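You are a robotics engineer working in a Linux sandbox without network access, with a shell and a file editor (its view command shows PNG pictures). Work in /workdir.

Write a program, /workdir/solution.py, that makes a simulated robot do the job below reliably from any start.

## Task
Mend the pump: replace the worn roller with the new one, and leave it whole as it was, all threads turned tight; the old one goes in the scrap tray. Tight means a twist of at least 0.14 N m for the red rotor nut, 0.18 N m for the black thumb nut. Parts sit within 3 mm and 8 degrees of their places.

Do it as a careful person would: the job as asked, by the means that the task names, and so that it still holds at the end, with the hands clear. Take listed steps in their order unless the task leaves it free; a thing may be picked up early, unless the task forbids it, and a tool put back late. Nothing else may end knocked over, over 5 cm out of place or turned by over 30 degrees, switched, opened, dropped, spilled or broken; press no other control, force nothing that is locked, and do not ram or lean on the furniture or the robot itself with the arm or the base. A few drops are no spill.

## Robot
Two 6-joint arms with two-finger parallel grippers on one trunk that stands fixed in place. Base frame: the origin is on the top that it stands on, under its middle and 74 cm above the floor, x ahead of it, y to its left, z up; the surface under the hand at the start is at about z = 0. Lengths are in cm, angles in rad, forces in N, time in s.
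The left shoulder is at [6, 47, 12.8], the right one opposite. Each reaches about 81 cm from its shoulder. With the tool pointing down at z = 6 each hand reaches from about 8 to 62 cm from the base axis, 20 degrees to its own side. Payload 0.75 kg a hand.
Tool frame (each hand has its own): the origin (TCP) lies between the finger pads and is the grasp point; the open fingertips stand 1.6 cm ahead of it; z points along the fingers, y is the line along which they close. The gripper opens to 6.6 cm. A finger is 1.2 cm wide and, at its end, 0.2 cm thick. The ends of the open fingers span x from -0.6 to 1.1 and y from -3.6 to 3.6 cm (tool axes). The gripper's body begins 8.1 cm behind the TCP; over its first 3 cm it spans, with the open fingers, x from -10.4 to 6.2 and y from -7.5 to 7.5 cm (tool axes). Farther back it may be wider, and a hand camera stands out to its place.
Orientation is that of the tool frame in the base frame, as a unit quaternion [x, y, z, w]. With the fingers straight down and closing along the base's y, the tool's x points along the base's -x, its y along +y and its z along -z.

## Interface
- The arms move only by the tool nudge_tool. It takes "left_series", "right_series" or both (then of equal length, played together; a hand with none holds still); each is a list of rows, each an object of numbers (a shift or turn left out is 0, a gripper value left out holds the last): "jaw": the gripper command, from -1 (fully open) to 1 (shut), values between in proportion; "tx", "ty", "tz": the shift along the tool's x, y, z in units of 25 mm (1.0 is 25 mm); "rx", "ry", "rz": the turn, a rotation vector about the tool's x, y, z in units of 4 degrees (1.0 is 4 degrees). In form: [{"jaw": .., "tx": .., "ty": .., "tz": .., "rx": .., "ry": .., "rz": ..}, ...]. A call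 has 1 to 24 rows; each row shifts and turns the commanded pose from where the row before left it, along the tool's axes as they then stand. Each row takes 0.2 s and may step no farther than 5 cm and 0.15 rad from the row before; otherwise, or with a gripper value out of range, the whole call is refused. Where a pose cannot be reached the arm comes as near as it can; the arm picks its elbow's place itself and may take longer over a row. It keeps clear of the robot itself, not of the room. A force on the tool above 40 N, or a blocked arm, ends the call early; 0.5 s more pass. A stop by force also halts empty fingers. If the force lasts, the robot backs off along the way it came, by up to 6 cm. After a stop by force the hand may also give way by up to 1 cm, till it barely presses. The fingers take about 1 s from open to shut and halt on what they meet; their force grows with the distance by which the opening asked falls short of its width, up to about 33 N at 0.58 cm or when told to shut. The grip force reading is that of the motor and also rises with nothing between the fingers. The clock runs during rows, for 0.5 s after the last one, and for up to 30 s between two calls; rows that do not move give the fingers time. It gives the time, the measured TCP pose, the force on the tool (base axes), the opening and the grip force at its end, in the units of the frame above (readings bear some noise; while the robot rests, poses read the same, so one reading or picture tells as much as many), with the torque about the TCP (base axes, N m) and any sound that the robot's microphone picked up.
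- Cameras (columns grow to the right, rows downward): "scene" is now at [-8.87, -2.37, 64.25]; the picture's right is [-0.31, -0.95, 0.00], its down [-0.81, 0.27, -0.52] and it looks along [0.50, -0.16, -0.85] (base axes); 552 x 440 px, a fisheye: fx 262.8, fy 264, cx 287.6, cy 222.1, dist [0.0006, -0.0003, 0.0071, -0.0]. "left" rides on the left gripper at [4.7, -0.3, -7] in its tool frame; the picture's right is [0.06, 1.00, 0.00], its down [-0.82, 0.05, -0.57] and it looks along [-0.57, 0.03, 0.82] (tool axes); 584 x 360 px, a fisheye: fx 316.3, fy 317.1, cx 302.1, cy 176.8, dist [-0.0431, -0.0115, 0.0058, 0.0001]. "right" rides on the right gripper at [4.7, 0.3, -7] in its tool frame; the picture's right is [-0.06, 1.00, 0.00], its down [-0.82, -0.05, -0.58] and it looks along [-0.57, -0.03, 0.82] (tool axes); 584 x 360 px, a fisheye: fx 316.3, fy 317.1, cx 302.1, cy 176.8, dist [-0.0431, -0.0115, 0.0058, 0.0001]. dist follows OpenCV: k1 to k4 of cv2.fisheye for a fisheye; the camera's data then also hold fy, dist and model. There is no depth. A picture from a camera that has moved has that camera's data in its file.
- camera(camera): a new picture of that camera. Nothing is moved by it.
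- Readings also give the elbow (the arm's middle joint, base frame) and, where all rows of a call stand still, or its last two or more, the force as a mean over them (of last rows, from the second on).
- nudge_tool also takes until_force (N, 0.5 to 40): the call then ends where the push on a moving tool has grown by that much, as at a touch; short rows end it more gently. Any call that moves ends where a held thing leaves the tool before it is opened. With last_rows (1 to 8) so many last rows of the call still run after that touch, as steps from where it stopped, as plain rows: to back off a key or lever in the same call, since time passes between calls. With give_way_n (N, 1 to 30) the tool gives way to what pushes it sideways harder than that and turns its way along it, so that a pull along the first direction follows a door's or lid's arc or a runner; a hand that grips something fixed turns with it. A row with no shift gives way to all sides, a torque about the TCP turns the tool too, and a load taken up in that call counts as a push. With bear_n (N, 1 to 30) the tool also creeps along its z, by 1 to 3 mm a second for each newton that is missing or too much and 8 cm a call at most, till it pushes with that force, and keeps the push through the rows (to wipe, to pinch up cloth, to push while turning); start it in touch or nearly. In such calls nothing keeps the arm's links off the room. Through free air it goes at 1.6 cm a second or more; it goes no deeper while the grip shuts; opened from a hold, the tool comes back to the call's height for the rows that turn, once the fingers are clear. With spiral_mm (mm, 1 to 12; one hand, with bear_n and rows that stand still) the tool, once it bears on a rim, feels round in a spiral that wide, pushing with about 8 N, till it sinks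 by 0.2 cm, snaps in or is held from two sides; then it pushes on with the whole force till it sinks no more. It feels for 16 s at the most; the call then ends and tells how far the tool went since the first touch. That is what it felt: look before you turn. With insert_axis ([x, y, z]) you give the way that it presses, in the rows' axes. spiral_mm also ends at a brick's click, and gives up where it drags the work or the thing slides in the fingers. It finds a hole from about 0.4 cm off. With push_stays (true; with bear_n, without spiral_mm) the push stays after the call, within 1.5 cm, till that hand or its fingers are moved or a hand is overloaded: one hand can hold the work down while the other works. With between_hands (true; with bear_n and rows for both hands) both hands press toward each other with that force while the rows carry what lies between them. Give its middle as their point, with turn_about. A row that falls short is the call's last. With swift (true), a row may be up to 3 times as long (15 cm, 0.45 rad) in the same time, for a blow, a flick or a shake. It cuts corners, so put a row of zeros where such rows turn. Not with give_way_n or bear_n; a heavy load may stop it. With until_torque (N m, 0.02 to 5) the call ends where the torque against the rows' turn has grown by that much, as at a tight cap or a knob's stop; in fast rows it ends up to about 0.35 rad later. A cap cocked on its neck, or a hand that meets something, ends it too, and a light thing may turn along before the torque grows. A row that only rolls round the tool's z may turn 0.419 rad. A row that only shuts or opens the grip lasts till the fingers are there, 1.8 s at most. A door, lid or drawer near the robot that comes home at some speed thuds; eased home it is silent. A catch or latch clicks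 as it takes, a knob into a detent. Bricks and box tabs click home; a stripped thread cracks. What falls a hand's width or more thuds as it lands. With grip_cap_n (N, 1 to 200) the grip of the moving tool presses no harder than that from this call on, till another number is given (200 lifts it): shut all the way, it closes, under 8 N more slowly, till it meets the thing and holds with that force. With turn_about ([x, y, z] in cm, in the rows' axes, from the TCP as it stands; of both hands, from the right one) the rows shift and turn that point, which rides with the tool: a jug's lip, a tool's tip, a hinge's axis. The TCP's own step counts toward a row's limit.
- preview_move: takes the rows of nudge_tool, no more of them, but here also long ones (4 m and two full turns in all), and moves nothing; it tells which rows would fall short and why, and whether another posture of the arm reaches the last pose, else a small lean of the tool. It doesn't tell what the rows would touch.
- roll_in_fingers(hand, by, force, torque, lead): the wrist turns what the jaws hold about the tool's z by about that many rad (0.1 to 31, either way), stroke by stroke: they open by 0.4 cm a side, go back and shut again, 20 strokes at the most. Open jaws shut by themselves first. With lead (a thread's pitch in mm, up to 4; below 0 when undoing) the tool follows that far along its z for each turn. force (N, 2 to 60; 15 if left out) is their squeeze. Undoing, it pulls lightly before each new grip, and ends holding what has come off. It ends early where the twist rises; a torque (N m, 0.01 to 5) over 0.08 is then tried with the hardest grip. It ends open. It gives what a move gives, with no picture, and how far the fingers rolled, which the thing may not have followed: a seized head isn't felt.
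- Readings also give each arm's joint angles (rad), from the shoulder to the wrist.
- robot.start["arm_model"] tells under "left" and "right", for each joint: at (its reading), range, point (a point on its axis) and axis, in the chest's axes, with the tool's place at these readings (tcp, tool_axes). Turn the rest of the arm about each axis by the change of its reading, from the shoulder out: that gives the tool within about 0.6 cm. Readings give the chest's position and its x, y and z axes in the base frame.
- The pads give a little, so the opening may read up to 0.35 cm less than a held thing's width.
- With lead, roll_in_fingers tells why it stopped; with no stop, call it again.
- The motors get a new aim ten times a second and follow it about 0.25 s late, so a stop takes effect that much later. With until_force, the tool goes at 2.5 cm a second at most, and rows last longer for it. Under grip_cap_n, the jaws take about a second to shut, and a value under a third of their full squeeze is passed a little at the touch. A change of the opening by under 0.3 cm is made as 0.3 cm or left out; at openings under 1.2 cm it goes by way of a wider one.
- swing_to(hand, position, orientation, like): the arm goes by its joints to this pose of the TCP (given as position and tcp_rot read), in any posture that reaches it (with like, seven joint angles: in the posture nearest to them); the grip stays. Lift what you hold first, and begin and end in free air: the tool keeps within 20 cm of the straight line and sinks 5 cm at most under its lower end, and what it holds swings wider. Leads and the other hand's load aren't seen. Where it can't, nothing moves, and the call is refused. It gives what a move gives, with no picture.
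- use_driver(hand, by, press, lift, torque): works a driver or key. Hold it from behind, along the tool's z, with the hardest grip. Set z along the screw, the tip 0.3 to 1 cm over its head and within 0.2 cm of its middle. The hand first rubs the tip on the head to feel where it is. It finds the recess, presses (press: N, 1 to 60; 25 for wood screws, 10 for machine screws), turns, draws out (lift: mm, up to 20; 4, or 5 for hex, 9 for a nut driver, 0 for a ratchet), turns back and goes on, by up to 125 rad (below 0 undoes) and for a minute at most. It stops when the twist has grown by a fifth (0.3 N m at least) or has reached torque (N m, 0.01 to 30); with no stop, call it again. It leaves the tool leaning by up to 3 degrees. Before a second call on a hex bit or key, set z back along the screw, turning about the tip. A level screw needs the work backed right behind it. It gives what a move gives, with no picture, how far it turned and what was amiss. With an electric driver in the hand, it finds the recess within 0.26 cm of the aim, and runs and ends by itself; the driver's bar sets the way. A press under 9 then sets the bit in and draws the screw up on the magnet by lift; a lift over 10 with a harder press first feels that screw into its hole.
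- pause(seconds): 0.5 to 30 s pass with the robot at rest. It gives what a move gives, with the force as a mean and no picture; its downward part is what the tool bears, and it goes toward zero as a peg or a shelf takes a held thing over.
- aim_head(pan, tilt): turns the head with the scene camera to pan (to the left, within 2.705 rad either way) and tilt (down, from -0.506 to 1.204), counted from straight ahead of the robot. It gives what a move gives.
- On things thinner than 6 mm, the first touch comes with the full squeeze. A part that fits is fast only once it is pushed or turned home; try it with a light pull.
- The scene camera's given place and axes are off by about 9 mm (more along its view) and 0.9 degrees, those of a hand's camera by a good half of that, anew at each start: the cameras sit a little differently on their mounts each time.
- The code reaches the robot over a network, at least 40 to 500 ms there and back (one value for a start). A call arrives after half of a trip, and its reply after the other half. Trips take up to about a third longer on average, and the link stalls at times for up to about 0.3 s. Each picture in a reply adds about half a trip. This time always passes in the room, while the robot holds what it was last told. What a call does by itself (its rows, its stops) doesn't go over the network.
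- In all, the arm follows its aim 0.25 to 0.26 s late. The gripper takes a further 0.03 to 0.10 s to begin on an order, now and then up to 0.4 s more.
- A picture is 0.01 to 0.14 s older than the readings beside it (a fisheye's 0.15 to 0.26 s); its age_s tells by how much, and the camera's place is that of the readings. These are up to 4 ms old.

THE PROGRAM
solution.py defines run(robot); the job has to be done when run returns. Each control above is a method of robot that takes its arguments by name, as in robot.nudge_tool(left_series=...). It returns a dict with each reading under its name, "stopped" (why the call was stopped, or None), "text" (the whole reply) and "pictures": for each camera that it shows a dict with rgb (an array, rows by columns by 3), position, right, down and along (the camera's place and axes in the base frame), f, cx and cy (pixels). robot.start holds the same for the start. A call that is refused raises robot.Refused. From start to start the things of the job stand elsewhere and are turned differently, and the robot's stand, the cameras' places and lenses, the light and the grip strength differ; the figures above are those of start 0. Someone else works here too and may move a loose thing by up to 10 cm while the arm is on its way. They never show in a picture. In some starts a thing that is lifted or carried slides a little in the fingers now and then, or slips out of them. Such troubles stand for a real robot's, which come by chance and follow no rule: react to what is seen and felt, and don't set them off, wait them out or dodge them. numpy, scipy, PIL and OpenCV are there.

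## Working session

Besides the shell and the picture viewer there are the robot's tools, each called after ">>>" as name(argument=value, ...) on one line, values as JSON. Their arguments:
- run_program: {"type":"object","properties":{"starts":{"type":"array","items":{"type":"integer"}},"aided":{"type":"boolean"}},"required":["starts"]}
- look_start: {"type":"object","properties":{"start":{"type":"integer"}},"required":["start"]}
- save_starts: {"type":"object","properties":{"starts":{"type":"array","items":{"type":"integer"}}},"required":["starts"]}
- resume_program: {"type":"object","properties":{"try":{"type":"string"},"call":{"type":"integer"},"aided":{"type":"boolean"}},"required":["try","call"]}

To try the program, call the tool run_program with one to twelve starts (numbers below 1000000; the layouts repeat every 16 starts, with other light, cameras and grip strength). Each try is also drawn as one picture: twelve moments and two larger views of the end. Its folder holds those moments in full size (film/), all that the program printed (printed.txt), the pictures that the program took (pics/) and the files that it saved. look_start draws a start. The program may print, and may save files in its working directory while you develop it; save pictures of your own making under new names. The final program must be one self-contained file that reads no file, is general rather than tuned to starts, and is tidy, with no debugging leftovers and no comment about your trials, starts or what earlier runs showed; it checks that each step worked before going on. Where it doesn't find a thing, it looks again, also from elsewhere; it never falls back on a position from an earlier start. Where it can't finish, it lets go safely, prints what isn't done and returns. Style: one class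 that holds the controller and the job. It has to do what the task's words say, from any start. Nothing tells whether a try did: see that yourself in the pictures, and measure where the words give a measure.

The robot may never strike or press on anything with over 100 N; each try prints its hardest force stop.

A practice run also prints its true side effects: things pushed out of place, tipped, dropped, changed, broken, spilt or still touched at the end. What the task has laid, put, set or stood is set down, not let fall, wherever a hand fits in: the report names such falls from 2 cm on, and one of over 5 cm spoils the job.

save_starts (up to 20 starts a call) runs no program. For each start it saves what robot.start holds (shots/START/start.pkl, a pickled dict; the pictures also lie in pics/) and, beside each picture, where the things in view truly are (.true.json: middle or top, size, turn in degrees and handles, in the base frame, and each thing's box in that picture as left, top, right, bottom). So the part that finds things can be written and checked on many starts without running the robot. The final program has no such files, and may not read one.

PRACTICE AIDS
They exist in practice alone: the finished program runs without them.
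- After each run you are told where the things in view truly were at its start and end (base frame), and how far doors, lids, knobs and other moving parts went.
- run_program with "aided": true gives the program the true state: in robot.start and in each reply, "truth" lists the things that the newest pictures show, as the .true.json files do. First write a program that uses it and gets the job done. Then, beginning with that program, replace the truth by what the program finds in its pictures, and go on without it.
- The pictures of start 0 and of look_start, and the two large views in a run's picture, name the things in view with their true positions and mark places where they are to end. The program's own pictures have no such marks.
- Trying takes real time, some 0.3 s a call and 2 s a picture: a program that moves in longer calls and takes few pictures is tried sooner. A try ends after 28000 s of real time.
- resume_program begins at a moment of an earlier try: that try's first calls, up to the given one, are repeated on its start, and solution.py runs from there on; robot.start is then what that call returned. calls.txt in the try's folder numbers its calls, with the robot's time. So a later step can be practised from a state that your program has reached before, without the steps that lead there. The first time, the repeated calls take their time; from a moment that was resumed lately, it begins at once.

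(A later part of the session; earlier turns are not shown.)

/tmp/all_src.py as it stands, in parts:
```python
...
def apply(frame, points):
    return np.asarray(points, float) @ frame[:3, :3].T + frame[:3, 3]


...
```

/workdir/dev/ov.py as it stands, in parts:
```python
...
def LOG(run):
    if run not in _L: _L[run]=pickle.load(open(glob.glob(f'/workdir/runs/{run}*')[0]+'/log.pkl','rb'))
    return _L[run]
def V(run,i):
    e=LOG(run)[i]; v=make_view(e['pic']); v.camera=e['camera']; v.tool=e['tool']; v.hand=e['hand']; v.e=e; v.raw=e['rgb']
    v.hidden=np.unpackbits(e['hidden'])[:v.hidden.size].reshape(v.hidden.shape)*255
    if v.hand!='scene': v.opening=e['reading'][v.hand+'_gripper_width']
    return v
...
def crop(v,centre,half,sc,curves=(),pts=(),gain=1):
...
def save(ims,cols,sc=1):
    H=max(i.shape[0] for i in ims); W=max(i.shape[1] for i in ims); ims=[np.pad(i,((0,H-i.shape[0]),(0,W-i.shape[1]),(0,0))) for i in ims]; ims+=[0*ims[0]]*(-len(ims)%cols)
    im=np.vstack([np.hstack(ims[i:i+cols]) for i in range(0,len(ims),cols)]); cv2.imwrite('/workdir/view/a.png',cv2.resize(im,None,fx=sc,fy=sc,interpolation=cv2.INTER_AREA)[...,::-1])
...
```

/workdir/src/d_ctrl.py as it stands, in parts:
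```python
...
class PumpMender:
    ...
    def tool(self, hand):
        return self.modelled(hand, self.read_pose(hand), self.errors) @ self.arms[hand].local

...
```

>>> run_program(starts=[0,2,3,4,5,6,9,10,11,13,14,15], aided=true)

```text
start 0: the program ran to its end; ended at 1044 s after 543 calls; force stops 0; side effects: none; picture: runs/018_start0/film.png
truly, at the start (base frame, cm): steel rotor middle [29.7, 3.0, 7.3], turned -90.0 degrees; roller middle [38.5, -5.6, 1.1], turned 44.0 degrees; blue rotor disc middle [29.7, 3.0, 8.9], turned -90.0 degrees; amber pump guard middle [29.7, 3.0, 11.7], turned -90.0 degrees; black thumb nut middle [29.7, 9.0, 13.0], turned -90.0 degrees; black thumb nut middle [29.7, -3.0, 13.0], turned -90.0 degrees; worn roller middle [27.8, 3.0, 7.3], turned -90.0 degrees; scrap tray top [30.2, -16.6, 0.4], turned -41.0 degrees; scrap tray middle [30.2, -16.6, 1.4], turned -41.0 degrees; leaflet middle [51.5, 9.6, 13.3], turned -90.0 degrees; filling nozzle middle [27.2, 40.2, 3.4], turned 90.0 degrees; green piston middle [32.2, 40.2, 4.0], turned 90.0 degrees; filling nozzle middle [27.2, 45.0, 3.4], turned 90.0 degrees; red piston middle [32.2, 45.0, 4.0], turned 90.0 degrees; grey parts block middle [29.7, 45.0, 1.4], turned -90.0 degrees; purple nozzle cap middle [19.7, 45.0, 0.8], turned 90.0 degrees
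truly, at the end (base frame, cm): steel rotor middle [29.7, 3.0, 7.3], turned -89.0 degrees; roller middle [27.8, 3.0, 7.3], turned -105.0 degrees; roller middle [29.8, 1.1, 7.3], turned -89.0 degrees; blue rotor disc middle [29.7, 3.0, 8.9], turned -88.0 degrees; amber pump guard middle [29.7, 3.0, 11.7], turned -90.0 degrees; black thumb nut middle [29.7, 9.0, 13.0], turned -131.0 degrees; black thumb nut middle [29.7, -3.0, 13.0], turned 165.0 degrees; worn roller middle [30.3, -16.7, 1.5], turned -64.0 degrees; scrap tray top [30.2, -16.6, 0.4], turned -41.0 degrees; green piston middle [32.2, 40.2, 4.0], turned 90.0 degrees; filling nozzle middle [27.2, 40.2, 3.4], turned 90.0 degrees; red piston middle [32.2, 45.0, 4.0], turned 90.0 degrees; filling nozzle middle [27.2, 45.0, 3.4], turned 90.0 degrees; grey parts block middle [29.7, 45.0, 1.4], turned -90.0 degrees; yellow piston middle [32.2, 49.8, 4.0], turned 90.0 degrees; filling nozzle middle [27.2, 49.8, 3.4], turned 90.0 degrees
fit the new roller: the new roller doesn't sit in the fingers as it should
fit the new roller: the new roller is no longer where it was
fit the new roller: the new roller doesn't sit in the fingers as it should
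fit the new roller: the new roller doesn't sit in the fingers as it should
fit the right thumb nut: the right thumb nut didn't go on
fit the right thumb nut: the right thumb nut didn't go on
fit the right thumb nut: the right thumb nut didn't go on
The pump is mended.

start 2: the program ran to its end; ended at 830 s after 475 calls; force stops 0; side effects: none; picture: runs/018_start2/film.png
truly, at the start (base frame, cm): steel rotor middle [29.7, 3.0, 7.3], turned -90.0 degrees; roller middle [38.5, 6.0, 1.1], turned -127.0 degrees; blue rotor disc middle [29.7, 3.0, 8.9], turned -90.0 degrees; amber pump guard middle [29.7, 3.0, 11.7], turned -90.0 degrees; black thumb nut middle [29.7, 9.0, 13.0], turned -90.0 degrees; black thumb nut middle [29.7, -3.0, 13.0], turned -90.0 degrees; worn roller middle [27.8, 3.0, 7.3], turned -90.0 degrees; scrap tray top [19.9, -13.8, 0.4], turned 153.0 degrees; scrap tray middle [19.9, -13.8, 1.4], turned 153.0 degrees; leaflet middle [52.2, 3.7, 13.3], turned -89.0 degrees; filling nozzle middle [27.2, 40.2, 3.4], turned 90.0 degrees; green piston middle [32.2, 40.2, 4.0], turned 90.0 degrees; filling nozzle middle [27.2, 45.0, 3.4], turned 90.0 degrees; red piston middle [32.2, 45.0, 4.0], turned 90.0 degrees; yellow pump cylinder middle [-7.3, -13.5, 2.8], turned -86.0 degrees; grey parts block middle [29.7, 45.0, 1.4], turned -90.0 degrees
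truly, at the end (base frame, cm): steel rotor middle [29.7, 3.0, 7.3], turned -91.0 degrees; roller middle [27.8, 3.0, 7.3], turned 38.0 degrees; roller middle [29.6, 1.1, 7.3], turned -92.0 degrees; blue rotor disc middle [29.7, 3.0, 8.9], turned -90.0 degrees; amber pump guard middle [29.7, 3.1, 11.7], turned -90.0 degrees; black thumb nut middle [29.7, 9.0, 13.0], turned 156.0 degrees; black thumb nut middle [29.7, -3.0, 13.0], turned -3.0 degrees; worn roller middle [19.2, -14.3, 1.5], turned -155.0 degrees; scrap tray top [19.9, -13.8, 0.4], turned 153.0 degrees; green piston middle [32.2, 40.2, 4.0], turned 90.0 degrees; filling nozzle middle [27.2, 40.2, 3.4], turned 90.0 degrees; red piston middle [32.2, 45.0, 4.0], turned 90.0 degrees; filling nozzle middle [27.2, 45.0, 3.4], turned 90.0 degrees; grey parts block middle [29.7, 45.0, 1.4], turned -90.0 degrees; yellow piston middle [32.2, 49.8, 4.0], turned 90.0 degrees; filling nozzle middle [27.2, 49.8, 3.4], turned 90.0 degrees
fit the new roller: the new roller doesn't sit in the fingers as it should
fit the new roller: the new roller doesn't sit in the fingers as it should
The pump is mended.

start 3: the program ran to its end; ended at 400 s after 199 calls; force stops 0; side effects: pump worn is still touched; picture: runs/018_start3/film.png
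truly, at the start (base frame, cm): steel rotor middle [29.7, 3.0, 7.3], turned -90.0 degrees; roller middle [20.8, 6.4, 1.1], turned 77.0 degrees; blue rotor disc middle [29.7, 3.0, 8.9], turned -90.0 degrees; amber pump guard middle [29.7, 3.0, 11.7], turned -90.0 degrees; black thumb nut middle [29.7, 9.0, 13.0], turned -90.0 degrees; black thumb nut middle [29.7, -3.0, 13.0], turned -90.0 degrees; worn roller middle [27.8, 3.0, 7.3], turned -90.0 degrees; scrap tray top [23.4, -15.1, 0.4], turned -126.0 degrees; scrap tray middle [23.4, -15.1, 1.4], turned -126.0 degrees; leaflet middle [53.6, 3.0, 13.3], turned -90.0 degrees; green piston middle [32.2, 40.2, 4.0], turned 90.0 degrees; filling nozzle middle [27.2, 40.2, 3.4], turned 90.0 degrees; red piston middle [32.2, 45.0, 4.0], turned 90.0 degrees; filling nozzle middle [27.2, 45.0, 3.4], turned 90.0 degrees; grey parts block middle [29.7, 45.0, 1.4], turned -90.0 degrees; yellow piston middle [32.2, 49.8, 4.0], turned 90.0 degrees
truly, at the end (base frame, cm): steel rotor middle [29.7, 3.0, 7.3], turned -90.0 degrees; roller middle [20.8, 6.4, 1.1], turned 77.0 degrees; roller middle [29.7, 1.1, 7.3], turned -90.0 degrees; roller middle [31.6, 3.0, 7.3], turned -90.0 degrees; roller middle [29.7, 4.9, 7.3], turned -90.0 degrees; blue rotor disc middle [31.8, 20.8, 0.4], turned -90.0 degrees; amber pump guard middle [13.7, 12.8, 0.4], turned -90.0 degrees; red rotor nut middle [17.9, 0.9, 0.9], turned -151.0 degrees; black thumb nut middle [23.7, 17.9, 0.9], turned 91.0 degrees; black thumb nut middle [17.7, -5.8, 0.9], turned -10.0 degrees; worn roller middle [32.4, -31.9, 23.6], turned 150.0 degrees; scrap tray top [23.4, -15.1, 0.4], turned -126.0 degrees; green piston middle [32.2, 40.2, 4.0], turned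 90.0 degrees; filling nozzle middle [27.2, 40.2, 3.4], turned 90.0 degrees; red piston middle [32.2, 45.0, 4.0], turned 90.0 degrees; filling nozzle middle [27.2, 45.0, 3.4], turned 90.0 degrees
scrap the worn roller: the scrap tray is no longer where it was
scrap the worn roller: the scrap tray is no longer where it was
scrap the worn roller: the scrap tray is no longer where it was
scrap the worn roller: the scrap tray is no longer where it was
scrap the worn roller: the scrap tray is no longer where it was
Not done: scrap the worn roller; fit the new roller; fit the disc; fit the rotor nut; fit the guard; fit the right thumb nut; fit the left thumb nut

start 4: the program ran to its end; ended at 920 s after 506 calls; force stops 0; side effects: none; picture: runs/018_start4/film.png
truly, at the start (base frame, cm): steel rotor middle [34.7, 3.0, 7.3], turned -90.0 degrees; roller middle [18.2, -1.2, 1.1], turned 141.0 degrees; blue rotor disc middle [34.7, 3.0, 8.9], turned -90.0 degrees; amber pump guard middle [34.7, 3.0, 11.7], turned -90.0 degrees; black thumb nut middle [34.7, 9.0, 13.0], turned -90.0 degrees; black thumb nut middle [34.7, -3.0, 13.0], turned -90.0 degrees; worn roller middle [32.8, 3.0, 7.3], turned -90.0 degrees; scrap tray top [24.2, -13.1, 0.4], turned 73.0 degrees; scrap tray middle [24.2, -13.1, 1.4], turned 73.0 degrees; filling nozzle middle [32.2, 40.2, 3.4], turned 90.0 degrees; leaflet middle [51.9, -2.0, 13.3], turned -86.0 degrees; green piston middle [37.2, 40.2, 4.0], turned 90.0 degrees; filling nozzle middle [32.2, 45.0, 3.4], turned 90.0 degrees; red piston middle [37.2, 45.0, 4.0], turned 90.0 degrees; grey parts block middle [34.7, 45.0, 1.4], turned -90.0 degrees; purple nozzle cap middle [24.7, 45.0, 0.8], turned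 90.0 degrees
truly, at the end (base frame, cm): steel rotor middle [34.7, 3.0, 7.3], turned -91.0 degrees; roller middle [32.9, 3.0, 7.3], turned -144.0 degrees; roller middle [34.7, 1.1, 7.3], turned -91.0 degrees; blue rotor disc middle [34.7, 3.0, 8.9], turned 91.0 degrees; amber pump guard middle [34.7, 3.0, 11.7], turned -90.0 degrees; black thumb nut middle [34.7, 9.0, 13.0], turned 105.0 degrees; black thumb nut middle [34.7, -3.0, 13.0], turned 1.0 degrees; worn roller middle [23.3, -13.0, 1.5], turned 50.0 degrees; scrap tray top [24.2, -13.1, 0.4], turned 73.0 degrees; filling nozzle middle [32.2, 40.2, 3.4], turned 90.0 degrees; green piston middle [37.2, 40.2, 4.0], turned 90.0 degrees; filling nozzle middle [32.2, 45.0, 3.4], turned 90.0 degrees; red piston middle [37.2, 45.0, 4.0], turned 90.0 degrees; grey parts block middle [34.7, 45.0, 1.4], turned -90.0 degrees; filling nozzle middle [32.2, 49.8, 3.4], turned 90.0 degrees; yellow piston middle [37.2, 49.8, 4.0], turned 90.0 degrees
fit the new roller: the new roller doesn't sit in the fingers as it should
fit the disc: the disc is no longer where it was
The pump is mended.

start 5: the program ran to its end; ended at 904 s after 496 calls; force stops 0; side effects: none; picture: runs/018_start5/film.png
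truly, at the start (base frame, cm): steel rotor middle [34.7, 3.0, 7.3], turned -90.0 degrees; roller middle [20.2, -7.4, 1.1], turned 166.0 degrees; blue rotor disc middle [34.7, 3.0, 8.9], turned -90.0 degrees; amber pump guard middle [34.7, 3.0, 11.7], turned -90.0 degrees; black thumb nut middle [34.7, 9.0, 13.0], turned -90.0 degrees; black thumb nut middle [34.7, -3.0, 13.0], turned -90.0 degrees; worn roller middle [32.8, 3.0, 7.3], turned -90.0 degrees; scrap tray top [32.2, -18.2, 0.4], turned -47.0 degrees; scrap tray middle [32.2, -18.2, 1.4], turned -47.0 degrees; filling nozzle middle [32.2, 40.2, 3.4], turned 90.0 degrees; green piston middle [37.2, 40.2, 4.0], turned 90.0 degrees; leaflet middle [53.2, -1.9, 13.3], turned -88.0 degrees; filling nozzle middle [32.2, 45.0, 3.4], turned 90.0 degrees; red piston middle [37.2, 45.0, 4.0], turned 90.0 degrees; grey parts block middle [34.7, 45.0, 1.4], turned -90.0 degrees; purple nozzle cap middle [24.7, 45.0, 0.8], turned 90.0 degrees
truly, at the end (base frame, cm): steel rotor middle [34.7, 3.0, 7.3], turned -91.0 degrees; roller middle [32.9, 3.0, 7.3], turned -77.0 degrees; roller middle [34.7, 1.1, 7.3], turned -91.0 degrees; roller middle [36.6, 2.9, 7.3], turned -91.0 degrees; blue rotor disc middle [34.7, 3.0, 8.9], turned -90.0 degrees; amber pump guard middle [18.7, 12.0, 0.4], turned -90.0 degrees; red rotor nut middle [34.7, 19.9, 0.9], turned -48.0 degrees; black thumb nut middle [27.7, 16.9, 0.9], turned -98.0 degrees; black thumb nut middle [21.7, -1.0, 0.9], turned -53.0 degrees; worn roller middle [32.8, -17.8, 1.5], turned 162.0 degrees; scrap tray top [32.2, -18.1, 0.4], turned -47.0 degrees; filling nozzle middle [32.2, 40.2, 3.4], turned 90.0 degrees; green piston middle [37.2, 40.2,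 4.0], turned 90.0 degrees; filling nozzle middle [32.2, 45.0, 3.4], turned 90.0 degrees; red piston middle [37.2, 45.0, 4.0], turned 90.0 degrees; grey parts block middle [34.7, 45.0, 1.4], turned -90.0 degrees
fit the new roller: the new roller doesn't sit in the fingers as it should
fit the new roller: the new roller doesn't sit in the fingers as it should
fit the new roller: the new roller doesn't sit in the fingers as it should
fit the new roller: the new roller doesn't sit in the fingers as it should
fit the disc: the disc doesn't sit in its place
fit the disc: the disc isn't to be found
fit the disc: the disc isn't to be found
fit the disc: the disc isn't to be found
fit the disc: the disc isn't to be found
Not done: fit the disc; fit the rotor nut; fit the guard; fit the right thumb nut; fit the left thumb nut

start 6: the program ran to its end; ended at 576 s after 316 calls; force stops 0; side effects: pump roller0 is still touched; picture: runs/018_start6/film.png
truly, at the start (base frame, cm): steel rotor middle [34.7, -7.0, 7.3], turned -90.0 degrees; roller middle [35.9, -21.9, 1.1], turned -122.0 degrees; blue rotor disc middle [34.7, -7.0, 8.9], turned -90.0 degrees; amber pump guard middle [34.7, -7.0, 11.7], turned -90.0 degrees; black thumb nut middle [34.7, -1.0, 13.0], turned -90.0 degrees; black thumb nut middle [34.7, -13.0, 13.0], turned -90.0 degrees; worn roller middle [32.8, -7.0, 7.3], turned -90.0 degrees; scrap tray top [40.6, -34.6, 0.4], turned -84.0 degrees; leaflet middle [52.5, -4.1, 13.3], turned -86.0 degrees; filling nozzle middle [32.2, 30.2, 3.4], turned 90.0 degrees; green piston middle [37.2, 30.2, 4.0], turned 90.0 degrees; scrap tray middle [40.6, -34.6, 1.4], turned -84.0 degrees; filling nozzle middle [32.2, 35.0,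 3.4], turned 90.0 degrees; red piston middle [37.2, 35.0, 4.0], turned 90.0 degrees; grey parts block middle [34.7, 35.0, 1.4], turned -90.0 degrees; purple nozzle cap middle [24.7, 35.0, 0.8], turned 90.0 degrees
truly, at the end (base frame, cm): steel rotor middle [34.7, -7.0, 7.3], turned -73.0 degrees; roller middle [33.5, -32.1, 23.9], turned -94.0 degrees; roller middle [35.2, -8.8, 7.3], turned -74.0 degrees; roller middle [36.5, -6.5, 7.3], turned -73.0 degrees; roller middle [34.1, -5.2, 7.3], turned -73.0 degrees; blue rotor disc middle [10.8, -10.8, 0.4], turned -94.0 degrees; amber pump guard middle [20.7, -10.0, 0.4], turned -90.0 degrees; red rotor nut middle [14.5, 2.0, 0.9], turned -40.0 degrees; black thumb nut middle [22.7, 3.0, 0.9], turned -37.0 degrees; black thumb nut middle [28.8, -21.9, 0.9], turned 160.0 degrees; worn roller middle [40.6, -34.5, 1.5], turned -134.0 degrees; scrap tray top [40.6, -34.6, 0.4], turned -84.0 degrees; filling nozzle middle [32.2, 30.2, 3.4], turned 90.0 degrees; filling nozzle middle [32.2, 35.0, 3.4], turned 90.0 degrees; green piston middle [37.2, 30.2, 4.0], turned 90.0 degrees; red piston middle [37.2, 35.0, 4.0], turned 90.0 degrees
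fit the new roller: the new roller doesn't sit in the fingers as it should
fit the new roller: the new roller doesn't sit in the fingers as it should
fit the new roller: the new roller doesn't sit in the fingers as it should
fit the new roller: the new roller doesn't sit in the fingers as it should
fit the new roller: the new roller doesn't sit in the fingers as it should
Not done: fit the new roller; fit the disc; fit the rotor nut; fit the guard; fit the right thumb nut; fit the left thumb nut

start 9: the program ran to its end; ended at 527 s after 277 calls; force stops 0; side effects: none; picture: runs/018_start9/film.png
truly, at the start (base frame, cm): steel rotor middle [34.7, -2.0, 7.3], turned -90.0 degrees; roller middle [39.6, -13.8, 1.1], turned 142.0 degrees; blue rotor disc middle [34.7, -2.0, 8.9], turned -90.0 degrees; amber pump guard middle [34.7, -2.0, 11.7], turned -90.0 degrees; black thumb nut middle [34.7, 4.0, 13.0], turned -90.0 degrees; black thumb nut middle [34.7, -8.0, 13.0], turned -90.0 degrees; worn roller middle [32.8, -2.0, 7.3], turned -90.0 degrees; scrap tray top [35.0, -26.4, 0.4], turned -133.0 degrees; scrap tray middle [35.0, -26.4, 1.4], turned -133.0 degrees; leaflet middle [54.6, 5.9, 13.3], turned -83.0 degrees; filling nozzle middle [32.2, 35.2, 3.4], turned 90.0 degrees; green piston middle [37.2, 35.2, 4.0], turned 90.0 degrees; filling nozzle middle [32.2, 40.0, 3.4], turned 90.0 degrees; red piston middle [37.2, 40.0, 4.0], turned 90.0 degrees; purple nozzle cap middle [24.7, 40.0, 0.8], turned 90.0 degrees; grey parts block middle [34.7, 40.0, 1.4], turned -90.0 degrees
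truly, at the end (base frame, cm): steel rotor middle [34.7, -2.0, 7.3], turned -76.0 degrees; roller middle [32.8, -2.5, 7.3], turned -160.0 degrees; roller middle [35.1, -3.8, 7.3], turned -76.0 degrees; roller middle [34.2, -0.2, 7.3], turned -76.0 degrees; blue rotor disc middle [34.7, -2.0, 8.9], turned -74.0 degrees; amber pump guard middle [20.8, -2.2, 0.4], turned -90.0 degrees; red rotor nut middle [26.1, -4.6, 0.9], turned -163.0 degrees; black thumb nut middle [27.7, 11.7, 0.9], turned -100.0 degrees; black thumb nut middle [28.7, -17.1, 0.9], turned 156.0 degrees; worn roller middle [35.3, -26.3, 1.5], turned -60.0 degrees; scrap tray top [35.0, -26.4, 0.4], turned -133.0 degrees; filling nozzle middle [32.2, 35.2, 3.4], turned 90.0 degrees; green piston middle [37.2, 35.2, 4.0], turned 90.0 degrees; filling nozzle middle [32.2, 40.0, 3.4], turned 90.0 degrees; red piston middle [37.2, 40.0, 4.0], turned 90.0 degrees; filling nozzle middle [32.2, 44.8, 3.4], turned 90.0 degrees
fit the rotor nut: the fingers slipped off the rotor nut
fit the rotor nut: the fingers slipped off the rotor nut
fit the rotor nut: the fingers slipped off the rotor nut
fit the rotor nut: the fingers slipped off the rotor nut
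fit the rotor nut: the fingers slipped off the rotor nut
Not done: fit the rotor nut; fit the guard; fit the right thumb nut; fit the left thumb nut

start 10: the program ran to its end; ended at 874 s after 494 calls; force stops 0; side effects: none; picture: runs/018_start10/film.png
truly, at the start (base frame, cm): steel rotor middle [29.7, -2.0, 7.3], turned -90.0 degrees; roller middle [30.5, 11.6, 1.1], turned -53.0 degrees; blue rotor disc middle [29.7, -2.0, 8.9], turned -90.0 degrees; amber pump guard middle [29.7, -2.0, 11.7], turned -90.0 degrees; black thumb nut middle [29.7, 4.0, 13.0], turned -90.0 degrees; black thumb nut middle [29.7, -8.0, 13.0], turned -90.0 degrees; scrap tray top [25.6, -30.6, 0.4], turned 177.0 degrees; leaflet middle [50.5, -4.4, 13.3], turned -90.0 degrees; scrap tray middle [25.6, -30.6, 1.4], turned 177.0 degrees; filling nozzle middle [27.2, 35.2, 3.4], turned 90.0 degrees; green piston middle [32.2, 35.2, 4.0], turned 90.0 degrees; filling nozzle middle [27.2, 40.0, 3.4], turned 90.0 degrees; red piston middle [32.2, 40.0, 4.0], turned 90.0 degrees; grey parts block middle [29.7, 40.0, 1.4], turned -90.0 degrees
truly, at the end (base frame, cm): steel rotor middle [29.7, -2.0, 7.3], turned -91.0 degrees; roller middle [27.8, -2.0, 7.3], turned 161.0 degrees; blue rotor disc middle [29.7, -1.9, 8.9], turned -90.0 degrees; amber pump guard middle [29.7, -2.0, 11.7], turned -90.0 degrees; black thumb nut middle [29.7, 4.0, 13.0], turned -158.0 degrees; black thumb nut middle [29.7, -8.0, 13.0], turned 102.0 degrees; worn roller middle [26.1, -30.4, 1.5], turned -88.0 degrees; scrap tray top [25.6, -30.5, 0.4], turned 177.0 degrees; green piston middle [32.2, 35.2, 4.0], turned 90.0 degrees; filling nozzle middle [27.2, 35.2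, 3.4], turned 90.0 degrees; red piston middle [32.2, 40.0, 4.0], turned 90.0 degrees; filling nozzle middle [27.2, 40.0, 3.4], turned 90.0 degrees; yellow piston middle [32.2, 44.8, 4.0], turned 90.0 degrees; filling nozzle middle [27.2, 44.8, 3.4], turned 90.0 degrees; grey parts block middle [29.7, 40.0, 1.4], turned -90.0 degrees; scrap tray middle [25.6, -30.5, 1.4], turned 177.0 degrees
fit the new roller: the new roller didn't go on
fit the new roller: the new roller doesn't sit in the fingers as it should
fit the new roller: the new roller doesn't sit in the fingers as it should
fit the right thumb nut: the right thumb nut is no longer where it was
The pump is mended.

start 11: the program ran to its end; ended at 556 s after 353 calls; force stops 0; side effects: pump roller0 is still touched; picture: runs/018_start11/film.png
truly, at the start (base frame, cm): steel rotor middle [34.7, 3.0, 7.3], turned -90.0 degrees; roller middle [39.3, 18.6, 1.1], turned 130.0 degrees; blue rotor disc middle [34.7, 3.0, 8.9], turned -90.0 degrees; amber pump guard middle [34.7, 3.0, 11.7], turned -90.0 degrees; black thumb nut middle [34.7, 9.0, 13.0], turned -90.0 degrees; black thumb nut middle [34.7, -3.0, 13.0], turned -90.0 degrees; worn roller middle [32.8, 3.0, 7.3], turned -90.0 degrees; scrap tray top [21.2, -13.4, 0.4], turned 123.0 degrees; scrap tray middle [21.2, -13.4, 1.4], turned 123.0 degrees; leaflet middle [54.0, -8.2, 13.3], turned -82.0 degrees; filling nozzle middle [32.2, 40.2, 3.4], turned 90.0 degrees; green piston middle [37.2, 40.2, 4.0], turned 90.0 degrees; filling nozzle middle [32.2, 45.0, 3.4], turned 90.0 degrees; yellow pump cylinder middle [-2.3, -13.5, 2.8], turned -86.0 degrees; red piston middle [37.2, 45.0, 4.0], turned 90.0 degrees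; purple nozzle cap middle [24.7, 45.0, 0.8], turned 90.0 degrees
truly, at the end (base frame, cm): steel rotor middle [34.7, 3.0, 7.3], turned -111.0 degrees; roller middle [32.8, 31.4, 23.4], turned 143.0 degrees; roller middle [34.0, 1.3, 7.3], turned -111.0 degrees; roller middle [36.4, 2.4, 7.3], turned -111.0 degrees; roller middle [35.3, 4.8, 7.3], turned -110.0 degrees; blue rotor disc middle [20.9, 19.8, 0.4], turned -90.0 degrees; amber pump guard middle [20.7, 5.1, 0.4], turned -90.0 degrees; red rotor nut middle [35.2, 22.8, 0.9], turned 66.0 degrees; black thumb nut middle [28.9, 17.9, 0.9], turned 93.0 degrees; black thumb nut middle [34.7, -14.0, 0.9], turned 65.0 degrees; worn roller middle [21.0, -13.4, 1.5], turned -151.0 degrees; scrap tray top [21.2, -13.4, 0.4], turned 123.0 degrees; filling nozzle middle [32.2, 40.2, 3.4], turned 90.0 degrees; green piston middle [37.2, 40.2, 4.0], turned 90.0 degrees; filling nozzle middle [32.2, 45.0, 3.4], turned 90.0 degrees; red piston middle [37.2, 45.0, 4.0], turned 90.0 degrees
fit the new roller: the new roller doesn't sit in the fingers as it should
fit the new roller: the new roller doesn't sit in the fingers as it should
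fit the new roller: the new roller doesn't sit in the fingers as it should
fit the new roller: the new roller doesn't sit in the fingers as it should
fit the new roller: the new roller didn't go on
Not done: fit the new roller; fit the disc; fit the rotor nut; fit the guard; fit the right thumb nut; fit the left thumb nut

start 13: the program ran to its end; ended at 412 s after 213 calls; force stops 0; side effects: pump worn is still touched; picture: runs/018_start13/film.png
truly, at the start (base frame, cm): steel rotor middle [34.7, 3.0, 7.3], turned -90.0 degrees; roller middle [44.5, 2.1, 1.1], turned 138.0 degrees; blue rotor disc middle [34.7, 3.0, 8.9], turned -90.0 degrees; amber pump guard middle [34.7, 3.0, 11.7], turned -90.0 degrees; black thumb nut middle [34.7, 9.0, 13.0], turned -90.0 degrees; black thumb nut middle [34.7, -3.0, 13.0], turned -90.0 degrees; worn roller middle [32.8, 3.0, 7.3], turned -90.0 degrees; scrap tray top [18.3, -7.2, 0.4], turned -68.0 degrees; scrap tray middle [18.3, -7.2, 1.4], turned -68.0 degrees; filling nozzle middle [32.2, 40.2, 3.4], turned 90.0 degrees; green piston middle [37.2, 40.2, 4.0], turned 90.0 degrees; filling nozzle middle [32.2, 45.0, 3.4], turned 90.0 degrees; red piston middle [37.2, 45.0, 4.0], turned 90.0 degrees; leaflet middle [58.6, 3.0, 13.3], turned -90.0 degrees; grey parts block middle [34.7, 45.0, 1.4], turned -90.0 degrees; purple nozzle cap middle [24.7, 45.0, 0.8], turned 90.0 degrees
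truly, at the end (base frame, cm): steel rotor middle [34.7, 3.0, 7.3], turned -86.0 degrees; roller middle [44.5, 2.1, 1.1], turned 138.0 degrees; roller middle [34.8, 1.1, 7.3], turned -87.0 degrees; roller middle [36.6, 3.1, 7.3], turned -86.0 degrees; roller middle [34.6, 4.9, 7.3], turned -86.0 degrees; blue rotor disc middle [28.8, 25.9, 0.4], turned -91.0 degrees; amber pump guard middle [18.7, 10.9, 0.4], turned -90.0 degrees; red rotor nut middle [34.8, 19.9, 0.9], turned -42.0 degrees; black thumb nut middle [27.8, 16.9, 0.9], turned -13.0 degrees; black thumb nut middle [34.9, -13.9, 0.9], turned 63.0 degrees; worn roller middle [32.8, -31.3, 24.0], turned -89.0 degrees; scrap tray top [18.3, -7.2, 0.4], turned -68.0 degrees; filling nozzle middle [32.2, 40.2, 3.4], turned 90.0 degrees; green piston middle [37.2, 40.2, 4.0], turned 90.0 degrees; filling nozzle middle [32.2, 45.0, 3.4], turned 90.0 degrees; red piston middle [37.2, 45.0, 4.0], turned 90.0 degrees
scrap the worn roller: the scrap tray is no longer where it was
scrap the worn roller: the scrap tray is no longer where it was
scrap the worn roller: the scrap tray is no longer where it was
scrap the worn roller: the scrap tray is no longer where it was
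scrap the worn roller: the scrap tray is no longer where it was
Not done: scrap the worn roller; fit the new roller; fit the disc; fit the rotor nut; fit the guard; fit the right thumb nut; fit the left thumb nut

start 14: the program ran to its end; ended at 914 s after 467 calls; force stops 0; side effects: none; picture: runs/018_start14/film.png
truly, at the start (base frame, cm): steel rotor middle [34.7, -2.0, 7.3], turned -90.0 degrees; roller middle [45.1, 2.3, 1.1], turned -150.0 degrees; blue rotor disc middle [34.7, -2.0, 8.9], turned -90.0 degrees; amber pump guard middle [34.7, -2.0, 11.7], turned -90.0 degrees; black thumb nut middle [34.7, 4.0, 13.0], turned -90.0 degrees; black thumb nut middle [34.7, -8.0, 13.0], turned -90.0 degrees; worn roller middle [32.8, -2.0, 7.3], turned -90.0 degrees; scrap tray top [39.1, -19.8, 0.4], turned 19.0 degrees; scrap tray middle [39.1, -19.8, 1.4], turned 19.0 degrees; filling nozzle middle [32.2, 35.2, 3.4], turned 90.0 degrees; green piston middle [37.2, 35.2, 4.0], turned 90.0 degrees; leaflet middle [58.6, -2.0, 13.3], turned -90.0 degrees; filling nozzle middle [32.2, 40.0, 3.4], turned 90.0 degrees; red piston middle [37.2, 40.0, 4.0], turned 90.0 degrees; yellow pump cylinder middle [-2.3, -18.5, 2.8], turned -86.0 degrees; grey parts block middle [34.7, 40.0, 1.4], turned -90.0 degrees
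truly, at the end (base frame, cm): steel rotor middle [34.7, -2.0, 7.3], turned -91.0 degrees; roller middle [32.8, -1.9, 7.3], turned -165.0 degrees; roller middle [34.7, -3.9, 7.3], turned -88.0 degrees; blue rotor disc middle [34.7, -2.0, 8.9], turned -92.0 degrees; amber pump guard middle [34.7, -2.0, 11.7], turned -90.0 degrees; black thumb nut middle [34.7, 4.0, 13.0], turned -120.0 degrees; black thumb nut middle [34.7, -8.0, 13.0], turned 72.0 degrees; worn roller middle [39.4, -19.7, 1.5], turned -93.0 degrees; scrap tray top [39.1, -19.8, 0.4], turned 19.0 degrees; filling nozzle middle [32.2, 35.2, 3.4], turned 90.0 degrees; green piston middle [37.2, 35.2, 4.0], turned 90.0 degrees; filling nozzle middle [32.2, 40.0, 3.4], turned 90.0 degrees; red piston middle [37.2, 40.0, 4.0], turned 90.0 degrees; filling nozzle middle [32.2, 44.8, 3.4], turned 90.0 degrees; yellow piston middle [37.2, 44.8, 4.0], turned 90.0 degrees; grey parts block middle [34.7, 40.0, 1.4], turned -90.0 degrees
fit the left thumb nut: the left thumb nut didn't go on
fit the left thumb nut: the left thumb nut didn't go on
fit the left thumb nut: the left thumb nut didn't go on
fit the left thumb nut: the left thumb nut didn't go on
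The pump is mended.

start 15: the program ran to its end; ended at 555 s after 333 calls; force stops 0; side effects: pump roller0 is still touched; picture: runs/018_start15/film.png
truly, at the start (base frame, cm): steel rotor middle [34.7, 3.0, 7.3], turned -90.0 degrees; roller middle [29.1, -13.8, 1.1], turned 175.0 degrees; blue rotor disc middle [34.7, 3.0, 8.9], turned -90.0 degrees; amber pump guard middle [34.7, 3.0, 11.7], turned -90.0 degrees; black thumb nut middle [34.7, 9.0, 13.0], turned -90.0 degrees; black thumb nut middle [34.7, -3.0, 13.0], turned -90.0 degrees; worn roller middle [32.8, 3.0, 7.3], turned -90.0 degrees; scrap tray top [39.2, -12.8, 0.4], turned -17.0 degrees; scrap tray middle [39.2, -12.8, 1.4], turned -17.0 degrees; filling nozzle middle [32.2, 40.2, 3.4], turned 90.0 degrees; green piston middle [37.2, 40.2, 4.0], turned 90.0 degrees; filling nozzle middle [32.2, 45.0, 3.4], turned 90.0 degrees; red piston middle [37.2, 45.0, 4.0], turned 90.0 degrees; leaflet middle [58.6, 3.0, 13.3], turned -90.0 degrees; grey parts block middle [34.7, 45.0, 1.4], turned -90.0 degrees; purple nozzle cap middle [24.7, 45.0, 0.8], turned 90.0 degrees
truly, at the end (base frame, cm): steel rotor middle [34.7, 3.0, 7.3], turned -114.0 degrees; roller middle [33.3, 32.2, 23.9], turned -75.0 degrees; roller middle [33.9, 1.3, 7.3], turned -114.0 degrees; roller middle [36.4, 2.3, 7.3], turned -114.0 degrees; roller middle [35.4, 4.7, 7.3], turned -111.0 degrees; blue rotor disc middle [39.7, 20.9, 0.4], turned -90.0 degrees; amber pump guard middle [20.8, 3.8, 0.4], turned -90.0 degrees; red rotor nut middle [23.6, 17.0, 0.9], turned -52.0 degrees; black thumb nut middle [30.7, 19.0, 0.9], turned 95.0 degrees; black thumb nut middle [23.8, -9.1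, 0.9], turned -21.0 degrees; worn roller middle [39.1, -12.9, 1.5], turned 156.0 degrees; scrap tray top [39.2, -12.8, 0.4], turned -17.0 degrees; filling nozzle middle [32.2, 40.2, 3.4], turned 90.0 degrees; green piston middle [37.2, 40.2, 4.0], turned 90.0 degrees; filling nozzle middle [32.2, 45.0, 3.4], turned 90.0 degrees; red piston middle [37.2, 45.0, 4.0], turned 90.0 degrees
fit the new roller: the new roller is no longer where it was
fit the new roller: the new roller doesn't sit in the fingers as it should
fit the new roller: the new roller doesn't sit in the fingers as it should
fit the new roller: the new roller doesn't sit in the fingers as it should
fit the new roller: the new roller doesn't sit in the fingers as it should
Not done: fit the new roller; fit the disc; fit the rotor nut; fit the guard; fit the right thumb nut; fit the left thumb nut
```

```bash
cd /workdir; ls runs | tail -13; for r in runs/01[89]* runs/02*; do echo "--- $r"; grep -E '!!|Error' $r/out.txt | cut -c1-150 | head -14; tail -1 $r/printed.txt | cut -c1-200; done
```

```text
017_start8
018_start0
018_start10
018_start11
018_start13
018_start14
018_start15
018_start2
018_start3
018_start4
018_start5
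018_start6
018_start9
--- runs/018_start0
[238] !! the new roller doesn't sit in the fingers as it should
[249] !! the new roller is no longer where it was
[273] !! the new roller doesn't sit in the fingers as it should
[300] !! the new roller doesn't sit in the fingers as it should
[443] !! the right thumb nut didn't go on
[452] !! the right thumb nut didn't go on
[461] !! the right thumb nut didn't go on
The pump is mended.
--- runs/018_start10
[223] !! the new roller didn't go on
[238] !! the new roller doesn't sit in the fingers as it should
[275] !! the new roller doesn't sit in the fingers as it should
[405] !! the right thumb nut is no longer where it was
The pump is mended.
--- runs/018_start11
[239] !! the new roller doesn't sit in the fingers as it should
[266] !! the new roller doesn't sit in the fingers as it should
[293] !! the new roller doesn't sit in the fingers as it should
[321] !! the new roller doesn't sit in the fingers as it should
[352] !! the new roller didn't go on
Not done: fit the new roller; fit the disc; fit the rotor nut; fit the guard; fit the right thumb nut; fit the left thumb nut
--- runs/018_start13
[192] !! the scrap tray is no longer where it was
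[197] !! the scrap tray is no longer where it was
[202] !! the scrap tray is no longer where it was
[207] !! the scrap tray is no longer where it was
[212] !! the scrap tray is no longer where it was
Not done: scrap the worn roller; fit the new roller; fit the disc; fit the rotor nut; fit the guard; fit the right thumb nut; fit the left thumb nut
--- runs/018_start14
[403] !! the left thumb nut didn't go on
[412] !! the left thumb nut didn't go on
[421] !! the left thumb nut didn't go on
[431] !! the left thumb nut didn't go on
The pump is mended.
--- runs/018_start15
[198] !! the new roller is no longer where it was
[240] !! the new roller doesn't sit in the fingers as it should
[271] !! the new roller doesn't sit in the fingers as it should
[303] !! the new roller doesn't sit in the fingers as it should
[332] !! the new roller doesn't sit in the fingers as it should
Not done: fit the new roller; fit the disc; fit the rotor nut; fit the guard; fit the right thumb nut; fit the left thumb nut
--- runs/018_start2
[223] !! the new roller doesn't sit in the fingers as it should
[251] !! the new roller doesn't sit in the fingers as it should
The pump is mended.
--- runs/018_start3
[182] !! the scrap tray is no longer where it was
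[185] !! the scrap tray is no longer where it was
[190] !! the scrap tray is no longer where it was
[193] !! the scrap tray is no longer where it was
[198] !! the scrap tray is no longer where it was
Not done: scrap the worn roller; fit the new roller; fit the disc; fit the rotor nut; fit the guard; fit the right thumb nut; fit the left thumb nut
--- runs/018_start4
[220] !! the new roller doesn't sit in the fingers as it should
[257] !! the disc is no longer where it was
The pump is mended.
--- runs/018_start5
[248] !! the new roller doesn't sit in the fingers as it should
[277] !! the new roller doesn't sit in the fingers as it should
[310] !! the new roller doesn't sit in the fingers as it should
[338] !! the new roller doesn't sit in the fingers as it should
[395] !! the disc doesn't sit in its place
[420] !! the disc isn't to be found
[445] !! the disc isn't to be found
[470] !! the disc isn't to be found
[495] !! the disc isn't to be found
Not done: fit the disc; fit the rotor nut; fit the guard; fit the right thumb nut; fit the left thumb nut
--- runs/018_start6
[197] !! the new roller doesn't sit in the fingers as it should
[228] !! the new roller doesn't sit in the fingers as it should
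[258] !! the new roller doesn't sit in the fingers as it should
[287] !! the new roller doesn't sit in the fingers as it should
[315] !! the new roller doesn't sit in the fingers as it should
Not done: fit the new roller; fit the disc; fit the rotor nut; fit the guard; fit the right thumb nut; fit the left thumb nut
--- runs/018_start9
[249] !! the fingers slipped off the rotor nut
[255] !! the fingers slipped off the rotor nut
[263] !! the fingers slipped off the rotor nut
[269] !! the fingers slipped off the rotor nut
[275] !! the fingers slipped off the rotor nut
Not done: fit the rotor nut; fit the guard; fit the right thumb nut; fit the left thumb nut
--- runs/02*grep: runs/02*/out.txt: No such file or directory
tail: cannot open 'runs/02*/printed.txt' for reading: No such file or directory
```

```bash
cd /workdir; cat dev/L.sh; cat dev/m.py; awk '/== fit the new roller 0/{f=1} f{print} /!!/{if(f)exit}' runs/018_start6/out.txt | cut -c1-210 | tail -32; echo; awk '/== fit the new roller 0/{f=1} f{print} /!!/{if(f)exit}' runs/018_start2/out.txt | cut -c1-210 | tail -18
```

```text
#!/bin/sh
# L.sh run from to [width]
sed 's/np.float64//g; s/nudge_tool/N/; s/(the readings are from after the stop)//; s/; the commanded pose is now the measured one//' /workdir/runs/$1*/out.txt | awk -F'[][]' -v a=$2 -v b=$3 '$2>=a && $2<=b' | tr -s ' ' | cut -c1-${4:-200}
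import pickle, numpy as np, cv2, sys
def mont(ims,path,cols=3,sc=1.0,labels=None):
    out=[]
    for i,im in enumerate(ims):
        im=cv2.resize(np.ascontiguousarray(im[:,:,::-1]),None,fx=sc,fy=sc,interpolation=cv2.INTER_CUBIC)
        cv2.putText(im,str(labels[i] if labels else i),(5,18),0,.6,(0,255,255),2); out.append(im)
    H=max(o.shape[0] for o in out);W=max(o.shape[1] for o in out)
    out=[cv2.copyMakeBorder(o,0,H-o.shape[0],0,W-o.shape[1],0) for o in out]
    while len(out)%cols: out.append(out[0]*0)
    cv2.imwrite(path,np.vstack([np.hstack(out[i:i+cols]) for i in range(0,len(out),cols)]))
if __name__=='__main__':
    log=pickle.load(open(sys.argv[1]+'/log.pkl','rb'))
    idx=eval(sys.argv[2]); 
    mont([log[i]['rgb'] for i in idx],'/workdir/view/a.png',int(sys.argv[3]),float(sys.argv[4]),[f"{i} {log[i]['tag']}" for i in idx])
[174] == fit the new roller 0 t 390.0
[176]  guess new roller [  1.24 -14.94] right
[178]    part new roller [  1.14 -14.98  -0.02] tilt 0.1 97 0.99 #38
[180]    part new roller [  1.17 -14.99   0.02] tilt 0.2 95 0.97 #39
[182]    part new roller [  1.19 -15.01   0.03] tilt 0.4 89 0.91 #40
[182]    close [-0.6 -0.8 -1.6] [-0.2  0.2  0. ]
[182]    trim right [-0.6 -0.8 -1.6] [-0.2  0.2  0. ] [-3.9 -2.   5.6  5.6 -8.5 -4.1]
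[183]   > nudge_tool right {'grip_cap_n': 200} t 403.0 at [  1.36 -15.16   2.66] F [0.4, 0.8, 6.9] Tz 0.03 w 1.57 33.5 roll 1.785 lead [-1 -2  6  0 -8  5] 
[185]    part new roller [  1.36 -14.92   2.97] tilt 0.7 43 0.8 #41
[185]    grasp [ 2.2 -0.  26.6] [-0.3  0. ]
[187]    learn right 53 0.49 maha 6.8 #42
[187]    rotor 1.2 159 0.91 #42
[189]    part new roller [-1.59 -0.1  11.88] tilt 1.1 42 0.78 #43
[189]    grasp [ 2.7  0.  25.8] [0.2 1. ]
[189]    learn right 27 0.53 maha 1.2 #43
[191]    part new roller [-1.66 -0.09  9.49] tilt 1.5 46 0.84 #44
[191]    grasp [ 2.3  0.1 26.8] [-0.3 -0.4]
[191]    learn right 33 0.7 maha 2.0 #44
[191]    trim right [-2.3  0.2 -0. ] [-1.3 -0.6  0. ] [  4.2 -10.4   8.8   2.6  -9.1   2.8]
[192]    trim right [0.4 0.4 2.3] [-1.3 -1.3  0.1] [  4.2 -10.4   1.8   1.4   7.1   2.8]
[193]    trim right [ 0.1 -0.2  2.7] [-1.5 -1.3  0.1] [  4.2 -10.4  -0.2   1.4  -6.7   2.8]
[195]    part new roller [-1.96 -0.08  8.23] tilt 1.1 44 0.79 #45
[195]    grasp [ 2.2  0.1 26.9] [-0.1 -1.5]
[195]    put [-0.6 -0.4 20.3] tilt 1.1 [1.8, -0.2, 3.3]
[197]    part new roller [-1.95 -0.14  6.17] tilt 1.2 36 0.64 #46
[197]    part new roller [-2.28 -0.46  6.05] tilt 34.0 44 0.6 #46
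[197] !! the new roller doesn't sit in the fingers as it should

[211]    part new roller [8.64 3.23 3.05] tilt 0.6 42 0.79 #49
[211]    grasp [ 3.6  0.1 22.8] [-0.9  0.3]
[214]    learn left 34 0.35 maha 0.8 #50
[214]    rotor -4.3 142 0.85 #50
[216]    part new roller [-1.96  0.21 11.74] tilt 0.1 42 0.79 #51
[216]    grasp [ 3.8  0.  22.2] [-0.7  0.5]
[216]    learn left 34 0.68 maha 1.1 #51
[218]    part new roller [-1.95  0.05  9.54] tilt 0.7 37 0.67 #52
[218]    grasp [ 3.7  0.1 22.7] [-1.1 -0. ]
[218]    learn left 28 0.56 maha 3.5 #52
[218]    trim left [ 0.6  0.9 -0. ] [-0.5 -0.4 -0.1] [-2.8 -6.5  2.6  0.2 -2.8  4.6]
[219]    trim left [-0.4  0.1  1.2] [-0.8 -0.2 -0.1] [-0.8 -8.5 -0.4 -1.6  3.9  4.6]
[221]    part new roller [-1.94  0.19  8.21] tilt 0.4 41 0.77 #53
[221]    grasp [ 3.8  0.  22.4] [-0.9 -0.2]
[221]    put [-0.4  0.5 20.1] tilt 0.4 [6.8, -12.0, 2.6]
[223]    part new roller [-1.89  0.19  6.18] tilt 1.6 31 0.58 #54
[223]    part new roller [-1.56  0.46  5.3 ] tilt 5.5 33 0.49 #54
[223] !! the new roller doesn't sit in the fingers as it should
```

```bash
cd /workdir/dev; cat > t17.py <<'E'
from ov import *
ims=[]
for run,idx in (('018_start6',[44,45,46]),('018_start2',[52,53,54])):
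    for i in idx:
        v=V(run,i); h,g=v.e['holds'][v.hand]
        f=v.e['fits'][0]
        ims.append(crop(v,apply(v.tool@g,[0,0,1.2]),70,3,pts=[(f[0],(255,0,0)),(f[1],(0,255,0))]))
save(ims,3)
E
sed -i "s#glob.glob(f'/workdir/runs/{run}\*')\[0\]#sorted(glob.glob(f'/workdir/runs/{run}*'))[0]#g" ov.py; python3 t17.py
```

```text
(no output)
```

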